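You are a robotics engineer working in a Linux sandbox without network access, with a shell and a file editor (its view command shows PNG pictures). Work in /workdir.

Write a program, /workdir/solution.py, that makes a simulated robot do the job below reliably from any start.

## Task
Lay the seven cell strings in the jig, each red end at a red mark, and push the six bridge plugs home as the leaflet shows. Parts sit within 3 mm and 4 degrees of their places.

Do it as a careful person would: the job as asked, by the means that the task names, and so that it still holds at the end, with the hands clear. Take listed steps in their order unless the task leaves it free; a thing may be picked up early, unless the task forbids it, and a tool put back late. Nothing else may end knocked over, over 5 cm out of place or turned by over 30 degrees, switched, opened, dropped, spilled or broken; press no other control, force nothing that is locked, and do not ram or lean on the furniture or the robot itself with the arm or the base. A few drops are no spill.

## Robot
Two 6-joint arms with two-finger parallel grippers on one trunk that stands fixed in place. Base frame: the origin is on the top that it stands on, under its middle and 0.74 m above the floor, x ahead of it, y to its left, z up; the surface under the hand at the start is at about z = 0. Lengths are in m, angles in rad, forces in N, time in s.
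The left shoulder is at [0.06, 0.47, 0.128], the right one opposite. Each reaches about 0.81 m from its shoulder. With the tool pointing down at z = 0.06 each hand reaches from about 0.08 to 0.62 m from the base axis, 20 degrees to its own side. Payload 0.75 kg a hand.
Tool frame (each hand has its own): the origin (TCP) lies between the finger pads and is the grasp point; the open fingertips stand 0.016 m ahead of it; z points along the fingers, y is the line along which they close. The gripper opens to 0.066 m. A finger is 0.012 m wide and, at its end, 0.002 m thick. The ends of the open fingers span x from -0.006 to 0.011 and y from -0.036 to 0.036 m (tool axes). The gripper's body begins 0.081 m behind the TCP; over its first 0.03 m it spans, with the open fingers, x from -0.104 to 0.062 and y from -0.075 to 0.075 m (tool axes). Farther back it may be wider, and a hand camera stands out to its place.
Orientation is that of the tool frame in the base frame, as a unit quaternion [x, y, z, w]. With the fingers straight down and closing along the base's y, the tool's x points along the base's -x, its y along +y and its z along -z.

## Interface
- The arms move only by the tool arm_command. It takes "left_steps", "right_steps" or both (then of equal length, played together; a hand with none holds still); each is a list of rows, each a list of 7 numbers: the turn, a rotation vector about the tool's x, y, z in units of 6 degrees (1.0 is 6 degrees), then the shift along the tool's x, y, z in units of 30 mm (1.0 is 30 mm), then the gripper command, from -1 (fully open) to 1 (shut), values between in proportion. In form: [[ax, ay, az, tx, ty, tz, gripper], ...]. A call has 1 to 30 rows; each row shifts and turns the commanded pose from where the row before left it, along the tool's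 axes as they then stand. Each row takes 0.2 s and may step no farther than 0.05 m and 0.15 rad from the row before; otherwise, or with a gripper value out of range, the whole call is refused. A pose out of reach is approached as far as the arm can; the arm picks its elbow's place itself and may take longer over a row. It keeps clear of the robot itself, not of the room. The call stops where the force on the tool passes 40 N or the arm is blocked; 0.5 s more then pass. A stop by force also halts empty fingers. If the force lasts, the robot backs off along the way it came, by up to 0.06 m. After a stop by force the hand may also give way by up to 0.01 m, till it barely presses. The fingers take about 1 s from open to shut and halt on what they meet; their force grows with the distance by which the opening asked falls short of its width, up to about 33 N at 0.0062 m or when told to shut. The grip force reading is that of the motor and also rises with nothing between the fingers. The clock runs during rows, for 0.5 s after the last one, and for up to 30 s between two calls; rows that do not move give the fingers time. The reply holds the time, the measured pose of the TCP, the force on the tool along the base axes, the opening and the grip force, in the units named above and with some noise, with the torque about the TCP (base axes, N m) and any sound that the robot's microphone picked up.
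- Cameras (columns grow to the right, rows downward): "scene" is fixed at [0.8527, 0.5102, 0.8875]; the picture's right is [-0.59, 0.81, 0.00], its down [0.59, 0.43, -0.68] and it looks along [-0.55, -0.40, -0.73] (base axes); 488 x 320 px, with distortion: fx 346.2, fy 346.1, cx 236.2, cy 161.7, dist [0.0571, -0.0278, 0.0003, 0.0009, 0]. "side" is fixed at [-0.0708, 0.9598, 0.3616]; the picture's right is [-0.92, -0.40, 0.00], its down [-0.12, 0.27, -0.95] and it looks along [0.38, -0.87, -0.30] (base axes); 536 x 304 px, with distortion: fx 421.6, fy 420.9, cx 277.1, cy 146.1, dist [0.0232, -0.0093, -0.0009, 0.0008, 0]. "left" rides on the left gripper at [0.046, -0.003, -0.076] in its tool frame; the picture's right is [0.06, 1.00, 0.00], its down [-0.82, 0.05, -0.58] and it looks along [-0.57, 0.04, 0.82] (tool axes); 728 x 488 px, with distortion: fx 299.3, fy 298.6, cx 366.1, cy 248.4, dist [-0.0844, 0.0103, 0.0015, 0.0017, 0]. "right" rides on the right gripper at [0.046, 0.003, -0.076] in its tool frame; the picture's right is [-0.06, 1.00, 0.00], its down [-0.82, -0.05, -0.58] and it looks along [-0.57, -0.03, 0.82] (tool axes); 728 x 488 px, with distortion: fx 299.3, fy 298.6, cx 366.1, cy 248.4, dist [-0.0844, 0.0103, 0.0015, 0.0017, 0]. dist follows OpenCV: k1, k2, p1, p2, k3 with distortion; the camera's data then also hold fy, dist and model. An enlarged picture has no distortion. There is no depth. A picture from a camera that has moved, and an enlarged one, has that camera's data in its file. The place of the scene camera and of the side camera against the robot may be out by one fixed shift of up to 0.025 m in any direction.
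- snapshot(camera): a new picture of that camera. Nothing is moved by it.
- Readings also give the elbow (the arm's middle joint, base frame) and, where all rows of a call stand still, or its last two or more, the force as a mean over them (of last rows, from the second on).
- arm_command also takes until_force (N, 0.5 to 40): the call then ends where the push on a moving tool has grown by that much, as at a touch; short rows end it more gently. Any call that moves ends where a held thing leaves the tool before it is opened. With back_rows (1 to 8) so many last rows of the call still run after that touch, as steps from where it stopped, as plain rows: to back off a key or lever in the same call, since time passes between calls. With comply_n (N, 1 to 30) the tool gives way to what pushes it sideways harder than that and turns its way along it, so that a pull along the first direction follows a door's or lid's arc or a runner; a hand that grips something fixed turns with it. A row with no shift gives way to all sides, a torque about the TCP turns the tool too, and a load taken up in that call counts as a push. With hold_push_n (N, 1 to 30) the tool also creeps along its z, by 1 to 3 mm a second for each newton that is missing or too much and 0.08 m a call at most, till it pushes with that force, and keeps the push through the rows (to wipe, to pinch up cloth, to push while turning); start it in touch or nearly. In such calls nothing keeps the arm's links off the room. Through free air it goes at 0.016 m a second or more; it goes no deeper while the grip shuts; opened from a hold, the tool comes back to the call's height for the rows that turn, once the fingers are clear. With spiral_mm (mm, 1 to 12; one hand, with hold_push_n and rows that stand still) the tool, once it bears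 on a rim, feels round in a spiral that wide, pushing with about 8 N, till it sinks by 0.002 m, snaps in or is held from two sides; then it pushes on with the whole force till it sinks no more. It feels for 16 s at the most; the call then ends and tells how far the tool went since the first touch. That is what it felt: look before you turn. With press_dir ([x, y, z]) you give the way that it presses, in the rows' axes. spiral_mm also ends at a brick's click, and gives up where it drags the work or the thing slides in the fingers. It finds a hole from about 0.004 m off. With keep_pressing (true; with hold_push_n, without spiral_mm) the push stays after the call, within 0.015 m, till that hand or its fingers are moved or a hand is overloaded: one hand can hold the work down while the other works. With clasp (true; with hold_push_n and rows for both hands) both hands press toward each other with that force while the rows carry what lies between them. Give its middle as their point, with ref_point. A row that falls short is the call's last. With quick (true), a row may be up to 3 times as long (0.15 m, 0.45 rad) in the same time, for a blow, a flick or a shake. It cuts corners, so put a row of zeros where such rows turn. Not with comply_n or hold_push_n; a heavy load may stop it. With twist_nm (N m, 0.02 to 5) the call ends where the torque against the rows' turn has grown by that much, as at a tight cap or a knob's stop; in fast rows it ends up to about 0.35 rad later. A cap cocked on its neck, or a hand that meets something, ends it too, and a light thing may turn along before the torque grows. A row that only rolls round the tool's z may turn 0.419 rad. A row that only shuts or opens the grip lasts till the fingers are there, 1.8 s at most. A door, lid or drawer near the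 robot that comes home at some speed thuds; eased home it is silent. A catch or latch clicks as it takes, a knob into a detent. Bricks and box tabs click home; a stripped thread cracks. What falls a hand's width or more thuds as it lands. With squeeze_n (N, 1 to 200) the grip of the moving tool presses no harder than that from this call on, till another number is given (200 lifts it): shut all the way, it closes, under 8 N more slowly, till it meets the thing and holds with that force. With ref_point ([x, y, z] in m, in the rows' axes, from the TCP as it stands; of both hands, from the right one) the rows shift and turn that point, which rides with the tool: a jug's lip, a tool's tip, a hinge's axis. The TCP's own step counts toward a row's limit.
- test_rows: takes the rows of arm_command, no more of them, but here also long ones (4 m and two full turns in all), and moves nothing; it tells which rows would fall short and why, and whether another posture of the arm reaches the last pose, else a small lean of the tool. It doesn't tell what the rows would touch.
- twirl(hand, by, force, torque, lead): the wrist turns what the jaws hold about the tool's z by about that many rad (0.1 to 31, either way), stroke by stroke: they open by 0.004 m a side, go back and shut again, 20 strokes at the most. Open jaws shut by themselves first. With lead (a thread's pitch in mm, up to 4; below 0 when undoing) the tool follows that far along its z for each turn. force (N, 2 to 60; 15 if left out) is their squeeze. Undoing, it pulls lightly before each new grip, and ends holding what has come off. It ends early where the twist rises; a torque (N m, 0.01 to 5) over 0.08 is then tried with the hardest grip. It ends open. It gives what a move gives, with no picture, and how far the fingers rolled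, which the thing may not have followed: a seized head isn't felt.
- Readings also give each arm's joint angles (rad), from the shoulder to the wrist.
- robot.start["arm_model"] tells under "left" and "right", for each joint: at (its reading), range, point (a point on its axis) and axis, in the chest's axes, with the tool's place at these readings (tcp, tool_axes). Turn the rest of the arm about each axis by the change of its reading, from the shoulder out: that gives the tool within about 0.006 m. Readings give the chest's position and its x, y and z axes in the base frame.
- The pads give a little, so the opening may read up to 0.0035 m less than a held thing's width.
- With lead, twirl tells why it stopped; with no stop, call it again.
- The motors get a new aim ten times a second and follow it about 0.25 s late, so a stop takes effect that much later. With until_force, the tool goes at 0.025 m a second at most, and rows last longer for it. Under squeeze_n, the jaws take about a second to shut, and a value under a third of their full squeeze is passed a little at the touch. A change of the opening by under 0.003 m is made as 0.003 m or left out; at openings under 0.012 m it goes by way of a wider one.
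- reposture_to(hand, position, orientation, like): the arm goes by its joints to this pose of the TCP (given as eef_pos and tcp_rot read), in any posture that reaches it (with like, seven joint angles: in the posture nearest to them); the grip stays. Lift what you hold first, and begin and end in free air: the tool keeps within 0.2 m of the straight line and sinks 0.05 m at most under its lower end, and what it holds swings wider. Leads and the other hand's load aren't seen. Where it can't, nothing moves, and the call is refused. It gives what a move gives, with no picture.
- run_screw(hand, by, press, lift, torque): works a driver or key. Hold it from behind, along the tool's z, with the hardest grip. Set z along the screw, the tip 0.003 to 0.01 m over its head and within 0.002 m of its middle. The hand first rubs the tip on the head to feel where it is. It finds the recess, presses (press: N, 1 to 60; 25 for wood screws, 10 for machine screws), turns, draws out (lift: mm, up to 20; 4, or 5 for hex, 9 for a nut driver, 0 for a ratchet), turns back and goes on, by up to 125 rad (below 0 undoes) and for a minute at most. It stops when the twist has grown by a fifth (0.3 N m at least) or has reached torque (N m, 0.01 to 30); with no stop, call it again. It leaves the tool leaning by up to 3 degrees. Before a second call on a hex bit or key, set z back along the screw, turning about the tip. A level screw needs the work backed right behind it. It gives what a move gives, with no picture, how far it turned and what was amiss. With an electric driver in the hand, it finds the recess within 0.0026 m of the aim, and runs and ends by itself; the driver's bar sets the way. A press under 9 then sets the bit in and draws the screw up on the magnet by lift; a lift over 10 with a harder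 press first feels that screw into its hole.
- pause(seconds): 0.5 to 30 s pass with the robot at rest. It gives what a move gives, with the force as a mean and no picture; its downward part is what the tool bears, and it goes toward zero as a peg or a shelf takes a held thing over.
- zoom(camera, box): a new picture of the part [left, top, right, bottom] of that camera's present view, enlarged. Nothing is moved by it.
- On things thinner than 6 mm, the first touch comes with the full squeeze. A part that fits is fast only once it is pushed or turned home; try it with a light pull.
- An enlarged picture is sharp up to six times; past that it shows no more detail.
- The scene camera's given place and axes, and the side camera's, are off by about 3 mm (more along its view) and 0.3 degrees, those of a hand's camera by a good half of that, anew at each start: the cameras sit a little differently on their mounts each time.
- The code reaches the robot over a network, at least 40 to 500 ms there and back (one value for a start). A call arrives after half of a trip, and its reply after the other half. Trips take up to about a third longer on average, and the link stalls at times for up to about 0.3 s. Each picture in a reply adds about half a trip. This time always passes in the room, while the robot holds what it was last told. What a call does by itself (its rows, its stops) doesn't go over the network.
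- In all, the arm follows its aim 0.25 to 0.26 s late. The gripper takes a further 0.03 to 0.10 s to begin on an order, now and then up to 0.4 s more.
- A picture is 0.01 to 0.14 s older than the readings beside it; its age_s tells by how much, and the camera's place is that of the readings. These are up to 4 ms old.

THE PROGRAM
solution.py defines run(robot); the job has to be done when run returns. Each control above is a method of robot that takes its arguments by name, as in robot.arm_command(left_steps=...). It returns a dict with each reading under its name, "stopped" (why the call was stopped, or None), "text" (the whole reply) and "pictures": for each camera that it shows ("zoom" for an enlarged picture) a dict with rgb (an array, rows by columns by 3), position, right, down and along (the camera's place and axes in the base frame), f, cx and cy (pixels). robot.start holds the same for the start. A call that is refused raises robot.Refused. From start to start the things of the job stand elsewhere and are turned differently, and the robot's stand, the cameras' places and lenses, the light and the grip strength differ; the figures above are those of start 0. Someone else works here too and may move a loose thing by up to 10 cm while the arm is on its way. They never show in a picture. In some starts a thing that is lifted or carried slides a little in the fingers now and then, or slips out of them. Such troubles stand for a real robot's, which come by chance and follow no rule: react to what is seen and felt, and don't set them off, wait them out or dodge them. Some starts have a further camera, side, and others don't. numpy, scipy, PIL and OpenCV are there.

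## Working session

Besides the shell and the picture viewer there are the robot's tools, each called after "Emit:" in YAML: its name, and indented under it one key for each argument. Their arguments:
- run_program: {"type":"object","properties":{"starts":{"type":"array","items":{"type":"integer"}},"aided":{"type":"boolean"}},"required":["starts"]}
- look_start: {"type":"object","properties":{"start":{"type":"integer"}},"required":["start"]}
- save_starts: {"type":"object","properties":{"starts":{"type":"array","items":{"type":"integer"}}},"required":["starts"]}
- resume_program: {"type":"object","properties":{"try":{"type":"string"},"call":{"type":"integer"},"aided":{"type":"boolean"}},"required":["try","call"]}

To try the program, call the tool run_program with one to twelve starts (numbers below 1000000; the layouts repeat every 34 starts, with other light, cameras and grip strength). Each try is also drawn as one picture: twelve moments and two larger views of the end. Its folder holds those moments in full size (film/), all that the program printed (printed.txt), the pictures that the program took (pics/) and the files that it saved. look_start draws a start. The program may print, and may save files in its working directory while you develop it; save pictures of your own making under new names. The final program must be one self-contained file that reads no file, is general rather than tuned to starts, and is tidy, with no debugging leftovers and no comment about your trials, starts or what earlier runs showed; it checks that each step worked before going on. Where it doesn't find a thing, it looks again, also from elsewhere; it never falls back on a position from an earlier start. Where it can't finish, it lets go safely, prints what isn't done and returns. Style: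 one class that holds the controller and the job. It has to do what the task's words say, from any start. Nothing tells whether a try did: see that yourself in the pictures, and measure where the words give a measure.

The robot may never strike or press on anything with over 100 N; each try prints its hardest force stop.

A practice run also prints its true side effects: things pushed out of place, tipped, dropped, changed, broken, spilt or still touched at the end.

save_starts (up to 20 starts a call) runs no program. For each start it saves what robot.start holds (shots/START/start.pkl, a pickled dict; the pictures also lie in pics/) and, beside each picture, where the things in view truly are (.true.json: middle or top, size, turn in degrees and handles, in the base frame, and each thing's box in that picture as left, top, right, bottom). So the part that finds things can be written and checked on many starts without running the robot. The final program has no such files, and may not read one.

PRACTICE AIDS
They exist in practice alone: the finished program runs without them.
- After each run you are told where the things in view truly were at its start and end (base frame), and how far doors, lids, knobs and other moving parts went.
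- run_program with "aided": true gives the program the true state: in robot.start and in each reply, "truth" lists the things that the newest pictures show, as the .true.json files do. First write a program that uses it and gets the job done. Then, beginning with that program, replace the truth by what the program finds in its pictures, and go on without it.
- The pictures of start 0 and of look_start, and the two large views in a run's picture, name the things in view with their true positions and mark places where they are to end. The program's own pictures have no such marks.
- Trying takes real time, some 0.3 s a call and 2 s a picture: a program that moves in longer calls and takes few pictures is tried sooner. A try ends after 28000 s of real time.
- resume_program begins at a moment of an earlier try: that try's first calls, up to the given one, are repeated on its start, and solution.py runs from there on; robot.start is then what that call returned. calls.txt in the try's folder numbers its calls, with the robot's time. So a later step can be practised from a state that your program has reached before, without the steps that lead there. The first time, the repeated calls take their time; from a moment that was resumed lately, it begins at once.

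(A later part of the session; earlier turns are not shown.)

```bash
cd /workdir && sed -n 1,330p runs/019_start1/trace.txt | cut -c1-170
```

```text
   7.8   add -> jig [311.2  -0.   23. ] z [ 0. -0.  1.]
  66.8   survey ('leaflet', 'holder', 'string', 'plug')
  71.7    add -> holder [ 451.6 -338.4   -0. ] z [-0.  0.  1.]
  71.7    add -> string [ 267.6 -320.8    0. ] z [ 0. -0.  1.]
  71.7    add -> string [ 283.6 -216.6    0. ] z [ 0. -0.  1.]
  71.7    add -> plug [ 430.9 -400.5   22. ] z [-0. -0.  1.]
  71.7    add -> plug [ 428.9 -338.4   22. ] z [-0.  0.  1.]
  71.7    add -> plug [ 427.4 -276.3   22. ] z [-0.  0.  1.]
  83.4    add -> string [192.3 220.1   0. ] z [0. 0. 1.]
  92.0    add -> plug [ 577.1 -224.     5.7] z [-1. -0.  0.]
  92.0    add -> plug [ 611.1 -298.3    6.1] z [-1.  0. -0.]
 118.9    add -> string [ 269.1 -492.     0. ] z [-0. -0.  1.]
 124.3    add -> string [314.4 375.4   0. ] z [-0.  0.  1.]
 124.3    add -> string [322.6 459.5   0. ] z [-0.  0.  1.]
 124.3    add -> leaflet [478.  182.7   0. ] z [-0.5  0.   0.9]
 151.3    add -> string [233.7 296.2   0. ] z [-0. -0.  1.]
 168.4    add -> plug [ 501.4 -191.7    5.9] z [-1.  0.  0.]
 168.4  prepare -> (True, {'jig': 1, 'string': 7, 'plug': 6, 'holder': 1, 'leaflet': 1})
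 168.4  fill == the string of lane 1
 168.4   pick right [ 267.6 -320.8    0. ] > [ 311.4 -133.5   19. ] lean -0 cost 0.17 the string of lane 1
 176.0    measure -> 0.97 148 [-0.4 -0.  -0.5 -0.1  0.  -0. ]
 184.8    settle -> True off [-1.2 -0.2 -1.5]
 189.2    measure -> 0.83 86 [ 0.  -0.3  0.1  0.  -0.2 -0.2]
 189.2   pick -> True w 0.0169
 189.2   put right [ 269.5 -321.    33.7] > [ 311.4 -133.5   19. ] lean -0 cost 0.55 the string of lane 1
 199.1    measure -> 0.85 86 [-0.5 -0.1  0.8 -0.3  0.  -0. ]
 212.3     lower -> [-0.2 -0.1 -0.3  0.2 -0.   0.2]
 214.1    lay -> [-0.9 -0.3  1.9 -0.2  1.3  0.1]
 219.8     measure -> 0.96 135 [ 1.4  0.1 -2.8  0.2 -1.8 -0.2]
 219.8    sits -> True [ 0.3 -0.4 -0.6  0.  -0.1 -0. ]
 219.8  fill == the string of lane 3
 219.8   pick right [ 283.6 -216.6    0. ] > [310.7 -43.5  19. ] lean -0 cost 0.17 the string of lane 3
 222.7    measure -> 0.97 150 [ 0.4 -0.2  0.6  0.1 -0.   0.1]
 235.8    measure -> 0.94 95 [ 0.3 -0.4  0.4 -0.4 -0.2  0.1]
 235.8   pick -> True w 0.0169
 235.8   put right [ 282.5 -216.2   34.8] > [310.7 -43.5  19. ] lean -1 cost 0.14 the string of lane 3
 240.7    measure -> 0.83 84 [-0.4  0.3  0.3 -0.1 -0.  -0.1]
 251.9      settle -> True off [ 1.  -1.4 -1.5]
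 253.8     lower -> [-1.   0.1 -0.1  0.2 -0.1  0.2]
 255.6    lay -> [-0.6 -0.4  2.7  0.2  1.2  0.1]
 261.4     measure -> 0.96 129 [ 0.9  0.4 -3.1 -0.3 -1.3 -0.1]
 261.4    sits -> True [ 0.1  0.  -0.6 -0.1 -0.   0. ]
 261.4  fill == the string of lane 5
 261.4   pick left [192.3 220.1   0. ] > [310.   46.5  19. ] lean -0 cost 0.17 the string of lane 5
 274.8    measure -> 0.99 152 [ 0.7 -0.   0.9  0.  -0.   0. ]
 291.4    measure -> 0.96 95 [ 0.4  1.   0.3  0.2 -0.1  0.5]
 291.4   pick -> True w 0.0169
 291.4   put left [194.1 221.5  36.2] > [310.   46.5  19. ] lean -1 cost 0.46 the string of lane 5
 301.3    measure -> 0.90 90 [-0.3 -0.5 -0.1 -0.2 -0.1 -0.2]
 311.1     lower -> [-0.2 -0.5  0.2 -0.  -0.   0.2]
 312.9    lay -> [ 0.7 -0.1  2.8  0.1  1.2  0.2]
 318.6     measure -> 1.00 147 [-0.3  0.2 -3.2 -0.1 -1.3 -0.1]
 318.6    sits -> True [ 0.1 -0.2 -0.5 -0.   0.1  0.2]
 318.6  fill == the string of lane 7
 318.6   pick left [314.4 375.4   0. ] > [309.2 136.5  19. ] lean -0 cost 0.17 the string of lane 7
 322.8    measure -> 1.00 154 [ 1.9 -0.1  2.3 -0.  -0.   0. ]
 336.0    measure -> 0.97 97 [ 0.1  1.2 -0.3  0.1 -0.1  0.1]
 336.0   pick -> True w 0.0169
 336.0   put left [311.7 376.3  36.4] > [309.2 136.5  19. ] lean -0 cost 0.10 the string of lane 7
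 339.8    measure -> 0.95 96 [-0.1  0.1 -0.1 -0.  -0.  -0.1]
 344.5     lower -> [ 1.  -0.2 -0.5 -0.  -0.2  0.2]
 346.2    lay -> [ 1.  -0.2  2.2 -0.1  1.4  0.3]
 352.1     measure -> 0.99 145 [-0.7  0.3 -3.1  0.2 -1.4 -0.1]
 352.1    sits -> True [-0.  -0.2 -0.6  0.1  0.1  0.2]
 352.1  fill == the string of lane 2
 352.1   pick right [ 269.1 -492.     0. ] > [311.  -88.5  19. ] lean 25 cost 0.92 the string of lane 2
 362.0    measure -> 0.95 146 [-0.2  0.1 -0.7 -0.   0.1 -0. ]
 377.2    measure -> 0.97 69 [ 0.1  0.1 -0.3  0.  -0.3 -0.2]
 377.2   pick -> True w 0.0169
 377.2   put right [ 271.  -491.6   33.9] > [311.  -88.5  19. ] lean 24 cost 0.90 the string of lane 2
 383.6    measure -> 0.93 67 [-1.2 -0.4  0.7 -0.1  0.   0.1]
 395.3     lower -> [ 0.4 -0.3 -0.8  0.1  0.  -0.2]
 397.0    lay -> [ 1.8  0.3  1.1  0.2  1.  -0.2]
 402.6     measure -> 0.99 108 [-2.   0.4 -1.9 -0.1 -0.1  0.2]
 402.6    sits -> False [-0.3  0.3 -1.2  0.1  0.7  0. ]
 402.6   pick right [310.7 -88.1  17.9] > [311.  -88.5  19. ] lean 0 cost 0.37 the string of lane 2
 411.6    measure -> 0.96 129 [-0.   0.1  0.  -0.1  0.   0. ]
 431.7    measure -> 0.95 92 [-1.3  1.1  1.5  0.4  0.2  0.3]
 431.7   pick -> True w 0.0169
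 431.7   put right [311.4 -88.8  53.7] > [311.  -88.5  19. ] lean 0 cost 0.26 the string of lane 2
 433.9    measure -> 0.87 84 [ 0.3 -0.1  0.7  0.1 -0.1  0. ]
 440.3     lower -> [-0.7  0.5  0.   0.4 -0.2 -0.1]
 442.0    lay -> [-1.1  0.8  1.8  0.3 -1.4 -0.2]
 447.8     measure -> 0.95 126 [ 0.7  0.  -3.1 -0.3  1.9 -0.1]
 447.8    sits -> True [ 0.2  0.4 -0.6  0.   0.  -0.2]
 447.8  fill == the string of lane 4
 447.8   pick left [233.7 296.2   0. ] > [310.3   1.5  19. ] lean 0 cost 0.17 the string of lane 4
 460.4    measure -> 0.98 151 [-1.1  0.1  1.3  0.   0.   0. ]
 475.4    measure -> 0.93 93 [-0.4 -0.7  0.1 -0.2  0.1  0.2]
 475.4   pick -> True w 0.0169
 475.4   put left [236.1 296.1  36.2] > [310.3   1.5  19. ] lean 0 cost 0.15 the string of lane 4
 486.0    measure -> 0.93 93 [ 0.  -0.3 -0.2  0.1  0.  -0.1]
 497.3      settle -> True off [-0.6 -0.7  1.8]
 499.4     lower -> [ 0.2 -0.1 -0.1 -0.1  0.   0.2]
 501.1    lay -> [ 1.9 -0.7  2.7 -0.3 -1.2  0.2]
 506.9     measure -> 0.97 142 [-2.7  0.3 -3.7  0.4  1.4 -0.3]
 506.9    sits -> True [-0.2 -0.6 -0.5  0.1 -0.1 -0.1]
 506.9  fill == the string of lane 6
 506.9   pick left [322.6 459.5   0. ] > [309.6  91.5  19. ] lean -0 cost 0.17 the string of lane 6
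 512.1    measure -> 0.99 152 [ 1.9 -0.1  2.3 -0.  -0.1  0. ]
 528.8    measure -> 0.97 97 [-0.3 -0.3  0.4 -0.  -0.1 -0.1]
 528.8   pick -> True w 0.0169
 528.8   put left [320.4 460.2  35. ] > [309.6  91.5  19. ] lean -0 cost 0.25 the string of lane 6
 539.4    measure -> 0.92 94 [-1.1  0.3  0.5  0.4 -0.   0. ]
 552.8     lower -> [ 0.2 -1.2  0.5 -0.2 -0.1 -0.2]
 554.5    lay -> [-1.  -0.8  2.1 -0.   1.1 -0.2]
 560.3     measure -> 0.99 146 [ 1.2  0.3 -2.9  0.3 -1.4  0.3]
 560.3    sits -> True [ 0.2 -0.4 -0.4  0.3  0.   0.1]
 560.3  fill == bridge plug 1
 560.3   pick right [ 427.4 -276.3   22. ] > [414.9 -65.1  27.5] lean 35 cost 0.06 bridge plug 1
 572.3    measure -> 1.00 51 [ 1.6 -0.1 -1.8 -0.3  0.1 -0.5]
 590.9    measure -> 0.90 55 [-0.2 -0.5  0.6 -0.1  0.8 -0.1]
 590.9   pick -> True w 0.0289
 590.9   put right [ 428.1 -276.7   53.8] > [414.9 -65.1  27.5] lean 36 cost 0.01 bridge plug 1
 595.7    measure -> 0.93 57 [ 0.7 -0.8  0.7  0.  -1.  -0.1]
 618.8     play_rows -> 10 F [ 0.2 -0.1 -0.6] the right tool went since the first touch: [-0.0004, -0.0054, -0.0088] stopped in row 3 (right hand): it sank and bears agai
 620.0     measure -> 0.96 44 [-0.8 -0.5  2.  -0.8  3.3  0.6]
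 620.0    insert -> True [ 1.2  0.1  1.2 -0.1  2.8  0.3]
 626.4     measure -> 1.00 62 [ 0.2 -0.3  1.2 -0.3  0.3 -0.6]
 626.4    sits -> False [ 1.5 -0.3  5.8 -0.5  3.3 -0.3]
 626.4   push_home 
 639.9    play_rows -> 24 F [ 0.  -0.6 25.7] 
 644.0    play_rows -> 30 F [-3.2 -4.2 32.4] 
 647.5    examine bridge plug 1
 650.6      measure -> 0.87 54 [ 0.8  1.9  5.1 -2.7 -2.7 -0.1]
 650.6     sits -> False [ 0.4  1.   5.1 -3.2  0.6 -0.2]
 656.1      measure -> FAIL bad1
 656.1     sits -> False [ 0.4  1.   5.1 -3.2  0.6 -0.2]
 656.1   push_home 
 669.2    settle -> True off [ 0.3 -0.2  2.1]
 672.2    play_rows -> 24 F [-2.1 -3.9 25.2] 
 676.2    play_rows -> 30 F [-3.1 -6.3 32.8] 
 679.7    examine bridge plug 1
 682.9      measure -> 0.89 55 [ 2.   0.   4.7  0.1 -0.4 -0.1]
 682.9     sits -> False [ 0.2  0.9  5.  -3.2  0.2 -0.2]
 688.3      measure -> FAIL bad2
 688.3     sits -> False [ 0.2  0.9  5.  -3.2  0.2 -0.2]
 688.3   push_home 
 707.7    play_rows -> 24 F [-1.2 -4.1 26.4] 
 711.8    play_rows -> 30 F [-3.4 -5.9 33.3] 
 715.3    examine bridge plug 1
 718.4      measure -> 0.87 54 [2.2 0.5 4.3 0.3 0.4 0.2]
 718.4     sits -> False [ 0.4  1.1  4.5 -2.9  0.6  0.1]
 723.8      measure -> FAIL bad3
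 723.8     sits -> False [ 0.4  1.1  4.5 -2.9  0.6  0.1]
 723.8   push_home 
 741.8    play_rows -> 24 F [-0.5 -1.8 26.4] 
 745.8    play_rows -> 30 F [-4.3 -5.5 33.7] 
 749.4    examine bridge plug 1
 752.5      measure -> 0.89 55 [ 1.9  0.2  4.5  0.  -0.1 -0.3]
 752.5     sits -> False [ 0.1  0.8  4.9 -3.   0.5 -0.2]
 757.9      measure -> FAIL bad4
 757.9     sits -> False [ 0.1  0.8  4.9 -3.   0.5 -0.2]
 757.9   push_home 
 770.7    play_rows -> 24 F [-0.9 -3.6 27.9] 
 774.9    play_rows -> 30 F [-3.7 -4.8 32.3] 
 778.3    examine bridge plug 1
 781.5      measure -> 0.89 55 [ 2.1  0.4  4.2  0.2 -0.2  0.1]
 781.5     sits -> False [ 0.2  0.9  4.4 -2.9  0.3 -0.1]
 786.9      measure -> FAIL bad5
 786.9     sits -> False [ 0.2  0.9  4.4 -2.9  0.3 -0.1]
 786.9   push_home 
 806.4    play_rows -> 24 F [-1.5 -1.5 27.5] 
 810.5    play_rows -> 30 F [-3.2 -5.4 33. ] 
 814.2    examine bridge plug 1
 817.4      measure -> 0.89 55 [ 2.4  0.3  3.6  0.1  0.7 -0. ]
 817.4     sits -> False [ 0.4  1.   3.9 -2.9  1.  -0.1]
 822.8      measure -> FAIL bad6
 822.8     sits -> False [ 0.4  1.   3.9 -2.9  1.  -0.1]
 822.8   push_home 
 842.6    play_rows -> 24 F [-4.4 -3.8 27.9] 
 846.7    play_rows -> 30 F [-4.7 -6.5 34. ] 
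 850.2    examine bridge plug 1
 853.4      measure -> 0.89 55 [2.1 0.2 3.1 0.2 0.1 0. ]
 853.4     sits -> False [ 0.4  0.9  3.4 -2.8  1.1 -0.1]
 858.8      measure -> FAIL bad7
 858.8     sits -> False [ 0.4  0.9  3.4 -2.8  1.1 -0.1]
 858.8   push_home 
 873.3    play_rows -> 24 F [-1.8 -4.  25.7] 
 877.4    play_rows -> 30 F [-5.3 -6.4 33. ] 
 880.9    examine bridge plug 1
 884.1      measure -> 0.85 53 [ 1.8  0.1  2.9 -0.  -0.1 -0.1]
 884.1     sits -> False [ 0.1  0.7  3.3 -2.9  1.  -0.2]
 889.5      measure -> FAIL bad8
 889.5     sits -> False [ 0.1  0.7  3.3 -2.9  1.  -0.2]
 889.5   push_home 
 906.3    settle -> True off [-0.6 -0.5 -2.1]
 909.3    play_rows -> 24 F [-1.2 -1.9 25. ] 
 913.3    play_rows -> 30 F [-6.7 -8.  32.8] 
 916.9    examine bridge plug 1
 920.0      measure -> 0.85 53 [ 2.   0.5  2.3  0.5 -0.6  0. ]
 920.0     sits -> False [ 0.1  0.7  2.4 -2.5  0.4 -0.1]
 925.5      measure -> 0.68 45 [ 5.7 -5.1  3.3 -3.9 -5.1  6.3] bad9
 925.5     sits -> False [ 5.8 -4.3  5.9 -6.4 -4.5  6.4]
 925.5   pick right [420.7 -69.4  30. ] > [414.9 -65.1  27.5] lean 20 cost 0.10 bridge plug 1
 933.2    add -> plug [417.  -64.6  23.8] z [-0. -0.  1.]
 933.2    measure -> 0.90 56 [-0.1  0.   0.2 -0.2 -0.1 -0.1]
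 946.6    measure -> 0.96 52 [-0.6 -0.2  0.2  0.5  0.2 -0.1]
 946.6   pick -> True w 0.0289
 946.6   put right [416.  -66.   57.9] > [414.9 -65.1  27.5] lean 20 cost 0.00 bridge plug 1
 948.9    measure -> 0.87 47 [ 0.5 -0.5 -0.3  0.   0.2  0.2]
 961.1     play_rows -> 10 F [ 0.5 -0.3  0.4] the right tool went since the first touch: [-0.0003, -0.0006, -0.008] stopped in row 3 (right hand): it sank and bears again
 962.3     measure -> 1.00 40 [ 1.2 -0.5  0.5 -0.5  0.  -0.6]
 962.3    insert -> True [-0.3  0.6  0.3  1.1 -0.8  0.1]
 968.7     measure -> 0.85 53 [ 1.6 -0.4  0.8 -0.1  1.3 -0.2]
 968.7    sits -> False [ 0.8 -0.1  4.6  1.   0.5 -0. ]
 968.7   push_home 
 975.1    settle -> True off [-0.3 -0.7 -1.7]
 978.0    play_rows -> 24 F [-0.5 -2.3 26.8] 
 982.1    play_rows -> 30 F [-4.5 -8.2 31.7] 
 985.6    examine bridge plug 1
 988.8      measure -> 0.87 54 [ 1.3  1.5  4.1 -3.5 -0.1 -0. ]
 988.8     sits -> False [ 0.3  1.   4.5 -2.5  0.4  0. ]
 994.3      measure -> FAIL bad10
 994.3     sits -> False [ 0.3  1.   4.5 -2.5  0.4  0. ]
 994.3   push_home 
1010.4    play_rows -> 24 F [-2.5 -3.  25. ] 
1014.4    play_rows -> 30 F [-3.  -5.6 32.9] 
1018.0    examine bridge plug 1
1021.2      measure -> 0.87 54 [ 2.1  0.1  4.3 -0.4  0.3 -0.2]
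1021.2     sits -> False [ 0.4  1.   4.3 -3.   0.7 -0.1]
1026.6      measure -> FAIL bad11
1026.6     sits -> False [ 0.4  1.   4.3 -3.   0.7 -0.1]
1026.6   push_home 
1042.7    play_rows -> 24 F [-2.2 -2.6 27.8] 
1046.8    play_rows -> 30 F [-3.5 -5.4 32.8] 
1050.3    examine bridge plug 1
1053.5      measure -> 0.87 54 [ 2.1  0.2  3.7  0.   0.2 -0.1]
1053.5     sits -> False [ 0.4  1.   3.9 -3.   0.9 -0.2]
1058.9      measure -> FAIL bad12
1058.9     sits -> False [ 0.4  1.   3.9 -3.   0.9 -0.2]
1058.9   push_home 
1073.5    play_rows -> 24 F [-2.5 -4.6 26.1] 
1077.7    play_rows -> 30 F [-4.2 -6.7 33.9] 
1081.1    examine bridge plug 1
1084.4      measure -> 0.89 55 [2.2 0.2 3.2 0.2 0.3 0. ]
1084.4     sits -> False [ 0.4  0.9  3.5 -2.9  1.2 -0.1]
1089.8      measure -> FAIL bad13
1089.8     sits -> False [ 0.4  0.9  3.5 -2.9  1.2 -0.1]
1089.8   push_home 
1109.4    play_rows -> 24 F [-1.6 -4.2 26.9] 
1113.5    play_rows -> 30 F [-4.4 -6.6 33.4] 
1117.0    examine bridge plug 1
1120.2      measure -> 0.87 54 [ 2.1  0.3  2.9  0.1  0.7 -0. ]
1120.2     sits -> False [ 0.7  1.   2.9 -2.8  1.9 -0.1]
1125.6      measure -> 0.56 38 [ 5.3 -5.1  3.6 -3.4 -5.7  5.6] bad14
1125.6     sits -> False [ 6.1 -4.   6.5 -6.1 -3.6  5.7]
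1125.6   pick right [422.1 -70.1  31.5] > [414.9 -65.1  27.5] lean 35 cost 0.05 bridge plug 1
1135.9    measure -> FAIL bad15
1135.9   pick -> False w 0.046
1135.9   find_lost plug[422.1 -70.1  31.5]
1135.9    survey {'plug'}
1145.5     add -> plug [418.2 -64.1  25.5] z [-0.  -0.1  1. ]
1145.5   push_home 
1159.5    settle -> True off [-0.4  0.5 -2.2]
1162.4    play_rows -> 24 F [-0.9 -1.8 26.6] 
1166.7    play_rows -> 30 F [-5.1 -5.4 33.6] 
1170.2    examine bridge plug 1
1173.4      measure -> 0.81 50 [-1.   0.1  2.4  0.4 -1.4 -0.4]
1173.4     sits -> False [ 0.3  0.8  2.5 -2.6  0.9 -0. ]
1178.8      measure -> FAIL bad16
1178.8     sits -> False [ 0.3  0.8  2.5 -2.6  0.9 -0. ]
1178.8  fill -> FAILED
1178.8  fill == bridge plug 2
1178.8   pick right [415.1 -64.3  26.6] > [414.1  24.9  27.5] lean 35 cost 0.40 bridge plug 2
1189.2    measure -> 1.00 62 [ 2.1 -0.1 -2.4 -0.6 -0.2 -0.2]
1206.0    measure -> 0.94 59 [-0.5 -0.2  0.4  0.4  1.1  0.3]
1206.0   pick -> True w 0.0289
1206.0   put right [414.1 -63.9  58.3] > [414.1  24.9  27.5] lean 36 cost 0.30 bridge plug 2
1209.3    measure -> 0.83 52 [-0.   0.2  0.6  0.1  0.1  0.6]
1218.8     settle -> True off [-0.7 -1.5 -1.8]
1238.1     play_rows -> 10 F [ -3.6 -11.5  12. ] the right tool went since the first touch: [0.0001, -0.0016, -0.0036]
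1239.4     measure -> 0.97 39 [ 0.1 -0.3  1.7  0.1  2.9  1. ]
1239.4    insert -> True [ 0.2 -0.  -1.4  2.9 -0.8 -1.3]
1245.8     measure -> 0.97 60 [ 0.9 -0.4  1.  -0.5  0.1  0.8]
1245.8    sits -> False [ 1.1 -0.7  2.8  2.5 -0.7 -0.4]
1245.8   push_home 
1264.3    settle -> True off [0.5 0.8 2.4]
1267.2    play_rows -> 24 F [-0.5  1.3 23.6] 
1271.3    play_rows -> 30 F [-1.8  2.1 32.7] 
1274.8    examine bridge plug 2
1283.5      measure -> 0.98 61 [1.8 2.4 2.2 1.4 2.3 1.2]
1283.5     sits -> False [1.7 1.2 2.1 3.8 1.6 0.9]
1293.0      measure -> 0.82 51 [-1.8 -0.6  1.6 -0.3 -0.7 -1.2]
1293.0     sits -> False [ 0.2 -0.5  3.9  3.7  1.  -0.3]
1293.0   push_home 
1302.3    play_rows -> 24 F [-0.8  0.7 25.8] 
1306.4    play_rows -> 30 F [-3.1  3.4 33.4] 
1309.9    examine bridge plug 2
1318.7      measure -> 0.98 61 [2.9 1.6 2.2 0.3 0.5 1.7]
1318.7     sits -> False [1.5 1.  1.9 3.8 1.4 0.8]
1328.2      measure -> 0.84 52 [-1.3 -0.6  1.4 -0.6 -0.5 -1.3]
1328.2     sits -> False [ 0.2 -0.5  3.5  3.4  0.9 -0.6]
1328.2   push_home 
1337.6    play_rows -> 24 F [-1.7  1.4 26.6] 
1341.7    play_rows -> 30 F [-2.9  3.5 34.3] 
1345.2    examine bridge plug 2
1353.9      measure -> 0.98 46 [ 1.3  0.   2.3 -0.9  0.2  0.3]
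1353.9     sits -> False [ 0.2 -0.3  2.   2.6  1.1 -0.3]
1363.7      measure -> 0.84 52 [-0.3  0.7  0.5  0.4 -1.  -0.3]
1363.7     sits -> False [-0.1 -0.4  2.9  3.2  0.2 -0.6]
1363.7   push_home 
1377.0    settle -> True off [-0.7  0.7 -4.4]
1379.8    play_rows -> 24 F [ 0.9 -0.8 26.8] heard: snap
1383.3    examine bridge plug 2
1392.2      measure -> 0.98 49 [ 2.8  1.4 -0.4  0.2  0.1  1.4]
1392.2     sits -> True [ 1.3  1.1 -0.6  3.3  0.3  0.9]
1392.2  fill == bridge plug 3
1392.2   pick right [ 429.4 -338.3   22. ] > [205.8  68.2  27.5] lean 35 cost 3.04 bridge plug 6
1401.4    measure -> 1.00 51 [ 3.9  0.4 -3.8  0.3 -0.5  0.4]
1408.6    settle -> True off [ 0.8 -0.2 -2.2]
1413.0    measure -> 0.92 56 [-1.  -0.   1.4 -0.1  1.2 -0.1]
1413.0   pick -> True w 0.0289
1413.0   put right [ 429.  -340.5   53.3] > [205.8  68.2  27.5] lean 36 cost 2.99 bridge plug 6
1426.8    measure -> 0.77 48 [ 0.5 -0.1  1.8 -0.6 -1.7 -1.2]
1443.1     play_rows -> 10 F [ -0.2 -11.2  -2. ] the right tool went since the first touch: [-0.0002, -0.0002, -0.0054] stopped in row 3 (right hand): it sank and bears a
1444.2     measure -> 0.96 43 [ 0.8 -0.   0.5  0.8  1.4  1.1]
1444.2    insert -> True [0.5 0.2 2.  1.1 1.  1.5]
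1450.8     measure -> 0.82 51 [ 0.9 -0.1 -0.3  0.1  1.4 -1.5]
1450.8    sits -> False [1.5 0.  5.2 1.2 2.2 0.1]
1450.8   pick left [207.3  68.3  29.3] > [413.4 114.9  27.5] lean 35 cost 0.05 bridge plug 3
1460.4    measure -> 0.90 56 [-0.2  0.1  0.3 -0.2 -0.3 -0. ]
1474.0    measure -> 0.86 51 [-0.2  0.9  0.7 -1.3 -1.   0.2]
1474.0   pick -> True w 0.0289
1474.0   put left [204.9  69.4  63.4] > [413.4 114.9  27.5] lean 34 cost 0.08 bridge plug 3
1478.8    measure -> 0.95 54 [ 0.3 -0.1  0.2 -0.2  1.4 -0.4]
1496.1     play_rows -> 10 F [-0.3 -1.1  3. ] the left tool went since the first touch: [-0.0031, 0.0035, -0.0077] stopped in row 3 (left hand): it sank and bears again, 
1497.2     measure -> 0.91 43 [ 0.5  0.1  0.7  1.3 -1.2  0.5]
1497.2    insert -> True [ 0.2  1.   2.8 -0.9 -3.8  0.2]
1503.6     measure -> 1.00 62 [-0.  -0.8  0.6 -0.6  0.8 -0.5]
```

```bash
cd /workdir && sed -n 330,870p runs/019_start1/trace.txt | grep -v "examine\|measure ->" | cut -c1-150 | head -330
```

```text
1503.6    sits -> False [ 0.3  0.3  6.5 -1.5 -3.1 -0.4]
1503.6   push_home 
1513.5    play_rows -> 24 F [-1.7  1.9 27.8] 
1517.6    play_rows -> 30 F [-5.8  6.3 33.5] 
1524.3     sits -> False [ 0.3 -0.9  4.3  2.7 -0.  -1. ]
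1529.6     sits -> False [ 1.   0.4  3.9  3.8 -0.8  0.6]
1529.6   push_home 
1543.4    settle -> True off [2.1 1.2 1.2]
1546.3    play_rows -> 24 F [-4.4  3.6 27.5] 
1550.4    play_rows -> 30 F [-4.9  5.6 34.2] 
1557.0     sits -> False [ 0.3 -0.9  4.5  2.9  0.  -0.9]
1562.3     sits -> False [ 1.1  0.5  4.   3.9 -0.8  0.7]
1562.3   push_home 
1572.1    play_rows -> 24 F [-4.6  2.7 27.7] 
1576.2    play_rows -> 30 F [-5.1  6.  33.4] 
1582.9     sits -> False [ 0.3 -0.8  4.3  2.9  0.4 -0.7]
1588.1     sits -> False [ 1.1  0.5  3.7  3.8 -0.6  0.7]
1588.1   push_home 
1599.7    play_rows -> 24 F [-3.3  4.9 28.5] 
1603.8    play_rows -> 30 F [-6.2  6.1 33.9] 
1610.4     sits -> False [ 0.4 -0.9  4.1  2.7  0.1 -0.9]
1615.7     sits -> False [ 1.1  0.5  3.7  3.8 -0.7  0.6]
1615.7   push_home 
1627.3    play_rows -> 24 F [-2.3  4.2 26.9] 
1631.4    play_rows -> 30 F [-5.6  6.9 33.3] 
1638.0     sits -> False [ 0.4 -0.9  4.1  2.9  0.4 -0.9]
1643.2     sits -> False [ 1.2  0.6  3.5  3.9 -0.4  0.6]
1643.2   push_home 
1650.2    settle -> True off [ 0.5 -0.  -1.7]
1653.2    play_rows -> 24 F [-4.5  2.9 26.5] 
1657.2    play_rows -> 30 F [-5.2  4.5 34.6] 
1663.9     sits -> False [ 0.6 -0.9  3.6  2.8  1.2 -0.8]
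1669.1     sits -> False [1.4 0.5 3.1 3.8 0.2 0.7]
1669.1   push_home 
1679.1    play_rows -> 24 F [-3.1  3.9 26.5] 
1683.2    play_rows -> 30 F [-5.8  6.3 33.7] 
1689.9     sits -> False [ 0.6 -0.8  3.1  2.9  1.4 -0.7]
1695.1     sits -> False [1.4 0.5 2.7 3.7 0.7 0.6]
1695.1   push_home 
1702.0    settle -> True off [-0.1  0.1 -1.8]
1704.9    play_rows -> 24 F [-3.4  2.8 26.7] 
1709.0    play_rows -> 30 F [-4.8  4.3 33.7] 
1715.7     sits -> False [ 0.5 -0.8  2.7  2.4  1.2 -0.9]
1720.9     sits -> False [1.3 0.6 2.2 3.4 0.3 0.8]
1720.9   push_home 
1734.9    settle -> True off [-0.  -0.5 -1.8]
1737.8    play_rows -> 24 F [-6.2  3.9 27.2] 
1741.9    play_rows -> 30 F [-4.1  5.5 34.2] 
1748.5     sits -> False [ 0.4 -0.8  2.   2.5  1.  -0.9]
1753.8     sits -> False [ 1.3  0.8  1.5  3.3 -0.1  0.5]
1753.8   push_home 
1765.3    play_rows -> 24 F [-3.4  3.7 26.5] 
1769.4    play_rows -> 30 F [-4.8  6.  33.5] 
1776.0     sits -> False [ 0.3 -0.7  1.3  2.3  0.9 -0.9]
1781.3     sits -> True [ 1.   0.7  0.9  3.1 -0.   0.5]
1781.3  fill == bridge plug 4
1781.3   pick right [ 430.9 -400.5   22. ] > [ 207.2 -111.8   27.5] lean 20 cost 0.10 bridge plug 4
1800.2   pick -> True w 0.0289
1800.2   put right [ 431.8 -403.4   52.5] > [ 207.2 -111.8   27.5] lean 21 cost 0.00 bridge plug 4
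1822.1     play_rows -> 10 F [0.8 2.3 1.4] the right tool went since the first touch: [-0.0005, -0.0044, -0.0093] stopped in row 3 (right hand): it sa
1823.2    insert -> True [ 0.6 -0.4  1.1  2.1  0.6  0.2]
1829.6    sits -> False [ 0.8 -0.7  4.4  1.2  0.7 -0.7]
1829.6   push_home 
1837.3    play_rows -> 24 F [-2.3 -4.  25.5] 
1841.4    play_rows -> 30 F [-3.3 -9.7 32.4] 
1848.6     sits -> False [ 0.3  1.7  1.3 -3.2  1.8  0.6]
1854.0     sits -> False [-1.   0.9  2.2 -2.6  2.1  0.6]
1854.0   push_home 
1867.4    play_rows -> 24 F [-2.3 -6.5 24.3] 
1871.4    play_rows -> 30 F [ -4.  -11.2  31.6] 
1878.7     sits -> False [ 0.3  1.6  0.2 -2.9  1.6  0.7]
1884.1     sits -> False [-1.1  0.7  1.  -2.4  2.   0.2]
1884.1   push_home 
1897.4    play_rows -> 24 F [-1.  -4.1 25.7] heard: snap
1904.6     sits -> False [ 0.1  1.4 -0.6 -2.6  1.3  0.6]
1910.0     sits -> True [-1.   0.7  0.1 -2.4  1.3  0.1]
1910.0  fill == bridge plug 5
1910.0   pick right [ 577.1 -224.     5.7] > [206.5 -21.8  27.5] lean 55 cost 1.24 bridge plug 5
1926.7   pick -> True w 0.0289
1926.7   put right [ 575.4 -215.9   34.8] > [206.5 -21.8  27.5] lean 57 cost 0.81 bridge plug 5
1953.3     play_rows -> 10 F [-1.1 -1.3  0. ] the right tool went since the first touch: [-0.0012, -0.0055, -0.0094] stopped in row 3 (right hand): it
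1954.5    insert -> True [-0.2  2.2 -0.8 -2.6  0.8 -1.4]
1960.9    sits -> False [-1.3 -0.5  4.9  2.5  0.9  0.3]
1960.9   push_home 
1975.3    play_rows -> 24 F [-0.7 -5.7 25.3] 
1979.5    play_rows -> 30 F [ -2.1 -10.6  31.5] 
1986.9     sits -> False [ 0.2  2.   2.1 -3.5  1.6  0.7]
1992.3     sits -> False [-1.2  0.9  3.1 -3.3  1.7  0.5]
1992.3   push_home 
2002.7    settle -> True off [-0.3  0.1 -1.9]
2005.6    play_rows -> 24 F [-2.1 -6.9 24.9] 
2009.8    play_rows -> 30 F [ -1.9 -10.9  32.4] 
2017.2     sits -> False [ 0.2  2.   1.3 -3.3  1.8  0.8]
2022.7     sits -> False [-1.3  0.9  2.4 -2.9  2.2  0.5]
2022.7   push_home 
2037.6    play_rows -> 24 F [-1.7 -6.8 26.2] 
2041.7    play_rows -> 30 F [ -3.1 -10.2  33.6] 
2049.2     sits -> False [ 0.3  2.   0.5 -3.   2.3  0.8]
2054.7     sits -> False [-1.5  0.8  1.5 -2.6  2.6  0.2]
2054.7   push_home 
2065.1    settle -> True off [ 0.8 -0.2 -1.8]
2068.0    play_rows -> 24 F [-0.5 -5.7 26.4] 
2072.1    play_rows -> 30 F [ -3.1 -10.3  32.7] 
2079.7     sits -> False [ 0.2  1.9 -0.4 -2.8  1.7  0.9]
2085.2     sits -> True [-1.4  0.7  0.6 -2.4  1.9  0.1]
2085.2  fill == bridge plug 6
2085.2   pick right [ 498. -188.    6.] > [98.5 91.5  6. ] lean -115 cost 2.99 None
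2108.6    settle -> True off [-1.4  1.7  1.6]
2116.6   pick -> True w 0.0289
2116.6   put right [ 500.6 -193.2   36.9] > [98.5 91.5  6. ] lean -117 cost 2.66 None
2136.9     settle -> True off [-0.5 -1.4 -2. ]
2138.7    lower -> [-0.3 -0.8 -1.2  0.1 -0.1 -0. ]
2144.5   pick left [98.8 90.1  5.7] > [205.8  68.2  27.5] lean 50 cost 0.78 bridge plug 6
2171.6   pick -> True w 0.0289
2171.6   put left [98.7 93.1 38.7] > [205.8  68.2  27.5] lean 48 cost 0.27 bridge plug 6
2205.5     play_rows -> 10 F [ 2.4 -6.1  8.1] the left tool went since the first touch: [-0.0015, 0.0015, -0.0051]
2206.7    insert -> False [ 0.1 -0.3  5.9 -2.  -7.4 -0.4]
2209.6   put left [205.   67.2  58.6] > [205.8  68.2  27.5] lean 46 cost 0.32 bridge plug 6
2244.4     play_rows -> 10 F [ 7.7 -0.9 12.5] the left tool went since the first touch: [0.0005, 0.0007, -0.0018]
2245.5    insert -> False [-0.3  1.   9.9 -0.  -8.1  0.1]
2248.4   put left [206.5  67.8  60.7] > [205.8  68.2  27.5] lean 44 cost 0.81 bridge plug 6
2286.2     play_rows -> 10 F [ 3.   0.3 10.7] the left tool went since the first touch: [0.0023, 0.0007, -0.001]
2287.4    insert -> False [ 2.9 -6.1 10.  -1.  -1.8 -1.3]
2290.3   put left [207.2  63.5  61.1] > [205.8  68.2  27.5] lean 41 cost 0.84 bridge plug 6
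2327.6     play_rows -> 10 F [-3.4  0.2 11.4] the left tool went since the first touch: [0.0003, 0.0016, -0.0071]
2328.8    insert -> True [-0.5  0.  -0.5  3.4  0.6  0.5]
2335.1    sits -> False [-1.   0.4  2.8 -3.4 -0.5  0.6]
2335.1   push_home 
2349.2    play_rows -> 24 F [-0.7  3.2 25.7] heard: snap
2356.6     sits -> False [ 0.1 -1.5 -0.8  2.4  1.  -0.8]
2361.8     sits -> True [ 0.3 -0.3  0.3  2.5 -0.6 -1.5]
2361.8  inspect 
2366.7   sits -> False [ 2.  -0.5 -2.1  2.4  1.   0.3]
2366.7   sits -> True [ 0.4 -0.5 -0.3  2.8  0.4 -0.3]
2366.7   sits -> True [ 0.3 -0.1 -0.3 -0.1 -0.   0.2]
2366.7   sits -> True [ 0.1 -0.3 -0.3 -0.1  0.1  0.3]
2366.7   sits -> True [ 0.3 -0.5 -0.2  0.2  0.1  0.1]
2366.7   sits -> True [-0.5 -0.6 -0.2  0.2 -0.1  0.1]
2366.7   sits -> True [-0.  -0.6 -1.4  3.2 -1.5 -0. ]
2374.4    sits -> False [ 0.3 -0.6  1.3  2.2  0.9 -0.9]
2379.6    sits -> True [ 1.   0.6  1.   3.  -0.1  0.5]
2388.2   sits -> True [ 0.5 -0.6 -1.  -0.   0.3 -0. ]
2388.2   sits -> True [ 0.2  0.  -0.2  0.1 -0.1  0. ]
2388.2   sits -> False [ 0.3  0.8 -0.2 -4.1 -1.4  0.6]
2388.2   sits -> True [-0.   0.5 -0.4 -4.  -0.9  0.2]
2388.2   sits -> True [ 0.1  0.6 -0.5  0.  -0.  -0.2]
2394.7    sits -> False [ 0.1  1.5 -0.6 -2.3  1.2  0.6]
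2400.2    sits -> True [-0.8  0.8  0.1 -2.2  1.5 -0. ]
2400.2  fill == the string of lane 1
2400.2  fill == the string of lane 3
2400.2  fill == the string of lane 5
2400.2  fill == the string of lane 7
2400.2  fill == the string of lane 2
2400.2  fill == the string of lane 4
2400.2  fill == the string of lane 6
2400.2  fill == bridge plug 1
2400.2   pick right [ 607.4 -292.8    6. ] > [ 372. -215.    6.] lean -115 cost 3.20 None
2431.0   pick -> True w 0.0289
2431.0   put right [ 609.1 -296.    35.5] > [ 372. -215.    6.] lean -117 cost 2.63 None
2444.7    lower -> [-2.2 -0.3  0.4  0.4  0.2 -0.1]
2450.5   pick right [ 371.6 -215.3    3.8] > [414.9 -65.1  27.5] lean 50 cost 0.82 bridge plug 1
2469.4    settle -> True off [1.1 1.1 2.3]
2477.4   pick -> True w 0.0295
2477.4   put right [ 372.7 -214.    37.5] > [414.9 -65.1  27.5] lean 51 cost 0.60 bridge plug 1
2512.8     play_rows -> 10 F [ 3.2 -3.3 10.4] the right tool went since the first touch: [0.0018, -0.0015, -0.0007]
2514.0    insert -> False [ 0.4  2.5  9.4 -2.1 11.7  0.3]
2516.8   put right [416.8 -64.3  60.6] > [ 372. -215.    6.] lean 67 cost 3.21 None
2533.9    lower -> [ 1.1  0.3  0.5  0.1 -0.1  0.1]
2539.9   pick right [ 371.5 -215.3    4.9] > [414.9 -65.1  27.5] lean -42 cost 1.41 bridge plug 1
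2558.5    settle -> True off [0.3 1.9 1.3]
2566.6   pick -> True w 0.0289
2566.6   put right [ 371.7 -216.2   41.2] > [414.9 -65.1  27.5] lean -43 cost 0.29 bridge plug 1
2592.5     play_rows -> 10 F [-1.4 -3.3 -1.8] the right tool went since the first touch: [-0.0018, -0.0043, -0.0084] stopped in row 3 (right hand): it
2593.6    insert -> True [-0.  -1.  -0.6 -3.   0.7  1.1]
2600.0    sits -> False [-0.8  0.3  6.7  4.1 -1.8  0.4]
2600.0   push_home 
2615.4    play_rows -> 24 F [-0.6 -0.1 27.3] 
2619.6    play_rows -> 30 F [-5.2 -6.6 33.1] 
2626.2     sits -> False [ 0.3  0.9  2.6 -2.4  0.8  0.1]
2631.7     sits -> False [ 5.9 -4.2  6.2 -6.  -3.6  6.3]
2631.7   pick right [420.8 -69.3  30.3] > [414.9 -65.1  27.5] lean 20 cost 0.10 bridge plug 1
2639.5    add -> plug [417.3 -64.6  24.1] z [-0. -0.  1.]
2656.5   pick -> True w 0.0289
2656.5   put right [413.7 -64.2  58.4] > [414.9 -65.1  27.5] lean 20 cost 0.00 bridge plug 1
2685.4     play_rows -> 10 F [-5.8  0.2  9.9] the right tool went since the first touch: [-0.001, -0.0006, -0.0004]
2686.5    insert -> False [ 1.4  5.7 10.4  2.  -1.1  1.7]
2689.5   put right [417.8 -58.9  60.2] > [414.9 -65.1  27.5] lean 21 cost 0.70 bridge plug 1
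2715.8     play_rows -> 10 F [4.  6.  8.9] the right tool went since the first touch: [-0.0017, 0.0012, -0.0001]
2716.9    insert -> False [-1.2  4.3 10.4  1.7 -1.9  1.2]
2719.9   put right [414.9 -61.1  62. ] > [414.9 -65.1  27.5] lean 22 cost 1.40 bridge plug 1
2731.1     settle -> True off [-0.9 -0.4 -2.3]
2734.6     play_rows -> 10 F [1.  0.6 0.4] the right tool went since the first touch: [0.0016, -0.0002, -0.0095] stopped in row 3 (right hand): it san
2735.7    insert -> True [ 1.4  0.3 -1.5  0.1 -0.4  0.1]
2742.1    sits -> False [ 0.7 -0.   4.9 -0.5  0.3 -0.3]
2742.1   push_home 
2748.6    settle -> True off [-0.2 -0.2  2. ]
2751.6    play_rows -> 24 F [-1.3 -2.5 25.5] 
2755.6    play_rows -> 30 F [-5.6 -6.  32.8] 
2762.3     sits -> False [ 0.5  1.1  4.8 -3.1  0.8 -0. ]
2767.7     sits -> False [ 0.5  1.1  4.8 -3.1  0.8 -0. ]
2767.7   push_home 
2785.4    settle -> False off [0.9 1.1 7.5]
2788.5     sits -> False [ 0.2  1.   5.  -3.2  0.8 -0.1]
2793.9     sits -> False [ 0.2  1.   5.  -3.2  0.8 -0.1]
2793.9   push_home 
2808.2    play_rows -> 24 F [-2.  -4.6 25.4] 
2812.3    play_rows -> 30 F [-4.4 -5.9 32.6] 
2819.0     sits -> False [ 0.2  0.9  4.9 -3.2  0.6 -0.2]
2824.5     sits -> False [ 0.2  0.9  4.9 -3.2  0.6 -0.2]
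2824.5   push_home 
2838.8    play_rows -> 24 F [-3.1 -4.4 26.6] 
2842.9    play_rows -> 30 F [-3.9 -6.8 33.5] 
2849.5     sits -> False [ 0.2  0.9  4.7 -3.   0.1 -0.2]
2855.0     sits -> False [ 0.2  0.9  4.7 -3.   0.1 -0.2]
2855.0   push_home 
2869.5    play_rows -> 24 F [-2.1 -3.8 26.7] 
2873.7    play_rows -> 30 F [-3.  -5.9 33. ] 
2880.3     sits -> False [ 0.4  1.   4.4 -2.9  0.6 -0.2]
2885.7     sits -> False [ 0.4  1.   4.4 -2.9  0.6 -0.2]
2885.7   push_home 
2901.9    play_rows -> 24 F [-2.6 -2.7 26.2] 
2906.0    play_rows -> 30 F [-3.1 -5.9 33.3] 
2912.6     sits -> False [ 0.2  1.   4.5 -2.8  0.3 -0. ]
2918.1     sits -> False [ 0.2  1.   4.5 -2.8  0.3 -0. ]
2918.1   push_home 
2934.2    play_rows -> 24 F [-2.9 -3.5 27.4] 
2938.3    play_rows -> 30 F [-4.1 -6.  33.6] 
2945.0     sits -> False [ 0.3  0.9  4.5 -3.   0.7 -0.1]
2950.4     sits -> False [ 0.3  0.9  4.5 -3.   0.7 -0.1]
2950.4   push_home 
2964.9    play_rows -> 24 F [-2.7 -4.8 25.5] 
2969.0    play_rows -> 30 F [-4.4 -5.8 33.1] 
2975.7     sits -> False [ 0.3  1.   4.4 -2.9  0.4 -0.1]
2981.1     sits -> False [ 0.3  1.   4.4 -2.9  0.4 -0.1]
2981.1  fill -> FAILED
2981.1  fill == bridge plug 2
2981.1  fill == bridge plug 3
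2981.1  fill == bridge plug 4
2981.1  fill == bridge plug 5
2981.1  fill == bridge plug 6
2981.1  inspect 
2992.4   sits -> True [-0.4 -0.7  2.5  2.2  0.7  0.2]
2992.4   sits -> True [ 0.4 -0.5 -0.2  2.7  0.4 -0.4]
2992.4   sits -> True [ 0.3 -0.1 -0.3 -0.1 -0.   0.2]
2992.4   sits -> True [ 0.1 -0.3 -0.3 -0.1  0.1  0.3]
2992.4   sits -> True [ 0.3 -0.5 -0.2  0.1  0.   0.1]
2992.4   sits -> True [-0.5 -0.6 -0.2  0.1 -0.1  0.1]
2992.4   sits -> True [-0.1 -0.7 -1.7  3.3 -1.5  0. ]
3004.9   sits -> True [ 0.5 -0.6 -0.9  0.   0.2  0. ]
3004.9   sits -> True [ 0.3  0.  -0.1  0.1 -0.2  0.1]
3004.9   sits -> True [ 0.7  1.5  1.3 -1.6 -1.1 -0.1]
3004.9   sits -> True [-0.   0.5 -0.5 -4.  -0.8  0.3]
3004.9   sits -> True [ 0.1  0.6 -0.4 -0.  -0.  -0.2]
3004.9  fill == the string of lane 1
3004.9  fill == the string of lane 3
3004.9  fill == the string of lane 5
3004.9  fill == the string of lane 7
3004.9  fill == the string of lane 2
3004.9  fill == the string of lane 4
3004.9  fill == the string of lane 6
3004.9  fill == bridge plug 1
3004.9   push_home 
3021.8    play_rows -> 24 F [-1.7 -2.4 27.1] 
3025.9    play_rows -> 30 F [-4.7 -6.6 32.3] 
3032.9     sits -> False [ 2.   1.4  2.9 -2.7  0.3 -0.1]
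3038.5     sits -> False [-0.9  1.3  1.5 -2.3  0.9 -0.2]
3038.5   push_home 
3055.1    settle -> True off [0.1 1.8 2.2]
3058.0    play_rows -> 24 F [-1.8 -4.2 25.2] 
3062.2    play_rows -> 30 F [-2.9 -5.2 33.4] 
3068.9     sits -> False [ 0.5  0.8  4.6 -3.1  1.7 -0.2]
3074.4     sits -> False [ 0.5  0.8  4.6 -3.1  1.7 -0.2]
3074.4   push_home 
3088.7    play_rows -> 24 F [-1.6 -3.5 27.1] 
3092.7    play_rows -> 30 F [-3.7 -4.6 32.3] 
3099.4     sits -> False [ 0.7  1.   4.1 -3.   1.8 -0.1]
3104.8     sits -> False [ 0.7  1.   4.1 -3.   1.8 -0.1]
3104.8   push_home 
3124.2    play_rows -> 24 F [-2.1 -2.2 25.8] 
3128.3    play_rows -> 30 F [-2.8 -5.7 33.5] 
3134.9     sits -> False [ 0.5  0.9  4.1 -3.   1.3 -0.1]
3140.4     sits -> False [ 0.5  0.9  4.1 -3.   1.3 -0.1]
3140.4   push_home 
3151.9    settle -> True off [-0.2 -0.1 -2.3]
3154.8    play_rows -> 24 F [-0.6 -2.3 26.1] 
3158.9    play_rows -> 30 F [-3.1 -5.1 32.7] 
3165.6     sits -> False [ 0.7  1.   3.4 -3.   1.7 -0.2]
3171.0     sits -> False [ 0.7  1.   3.4 -3.   1.7 -0.2]
3171.0   push_home 
3182.5    settle -> True off [ 0.4 -0.1  2. ]
3185.4    play_rows -> 24 F [-3.6 -4.3 25. ] 
3189.5    play_rows -> 30 F [-4.6 -5.6 33.3] 
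3196.1     sits -> False [ 0.3  1.   3.  -2.7  0.7 -0. ]
3201.6     sits -> False [ 0.3  1.   3.  -2.7  0.7 -0. ]
3201.6   push_home 
3216.3    play_rows -> 24 F [-2.7 -3.  26.4] 
3220.4    play_rows -> 30 F [-4.9 -6.5 32.1] 
3227.1     sits -> False [ 0.2  0.7  2.8 -2.7  1.  -0.1]
3232.6     sits -> False [ 5.7 -4.4  6.3 -5.9 -3.5  6. ]
3232.6   pick right [420.6 -69.5  30.3] > [414.9 -65.1  27.5] lean 35 cost 0.78 bridge plug 1
3256.9   pick -> True w 0.0289
3256.9   put right [416.3 -65.3  58.2] > [414.9 -65.1  27.5] lean 36 cost 0.00 bridge plug 1
3283.9     play_rows -> 10 F [ 2.   5.4 11. ] the right tool went since the first touch: [-0.0017, 0.0006, -0.0004]
3285.0    insert -> False [ 0.1  5.1  9.6  1.3 -1.3  0.6]
3288.0   put right [417.1 -61.   60.8] > [414.9 -65.1  27.5] lean 36 cost 0.70 bridge plug 1
3299.1     settle -> True off [1.4 0.  2. ]
3318.0     play_rows -> 10 F [-1.3 -1.9  8.7] the right tool went since the first touch: [-0.0006, -0.0006, -0.0002]
3319.1    insert -> False [ 2.6  6.9 10.   3.3 -1.1  0.5]
3322.1   put right [418.1 -59.3  60.6] > [414.9 -65.1  27.5] lean 37 cost 1.44 bridge plug 1
3345.4     play_rows -> 10 F [0.6 0.7 0.3] the right tool went since the first touch: [-0.0005, 0.0006, -0.0112] heard: snap stopped in row 3 (right h
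3346.6    insert -> True [-0.1  1.  -5.6  0.5 -0.6  0.7]
3353.0    sits -> True [ 1.2  0.3 -0.9  0.  -0.9 -0.1]
3353.0  fill == bridge plug 2
3353.0  fill == bridge plug 3
3353.0  fill == bridge plug 4
3353.0  fill == bridge plug 5
3353.0  fill == bridge plug 6
3353.0  inspect 
3361.6   sits -> True [-0.7 -0.7  3.2  2.   0.4  0. ]
3361.6   sits -> True [ 0.3 -0.5 -0.1  2.7  0.4 -0.2]
3361.6   sits -> True [ 0.4 -0.1 -0.3 -0.1  0.   0.2]
3361.6   sits -> True [ 0.1 -0.3 -0.3 -0.1  0.1  0.3]
3361.6   sits -> True [ 0.2 -0.5 -0.2  0.1  0.   0.1]
3361.6   sits -> True [-0.5 -0.6 -0.2  0.1 -0.2  0.1]
3361.6   sits -> True [-0.1 -0.6 -1.3  3.2 -1.5 -0.1]
3374.1   sits -> True [ 0.5 -0.6 -1.   0.   0.2 -0. ]
3374.1   sits -> True [ 0.3 -0.  -0.3  0.1 -0.1  0. ]
3374.1   sits -> False [ 0.7  1.5  1.3 -1.6 -1.1 -0.1]
3374.1   sits -> True [-0.1  0.6 -0.8 -4.1 -0.8  0.2]
3374.1   sits -> True [-0.1  1.2  0.   2.8 -0.5  1.1]
```

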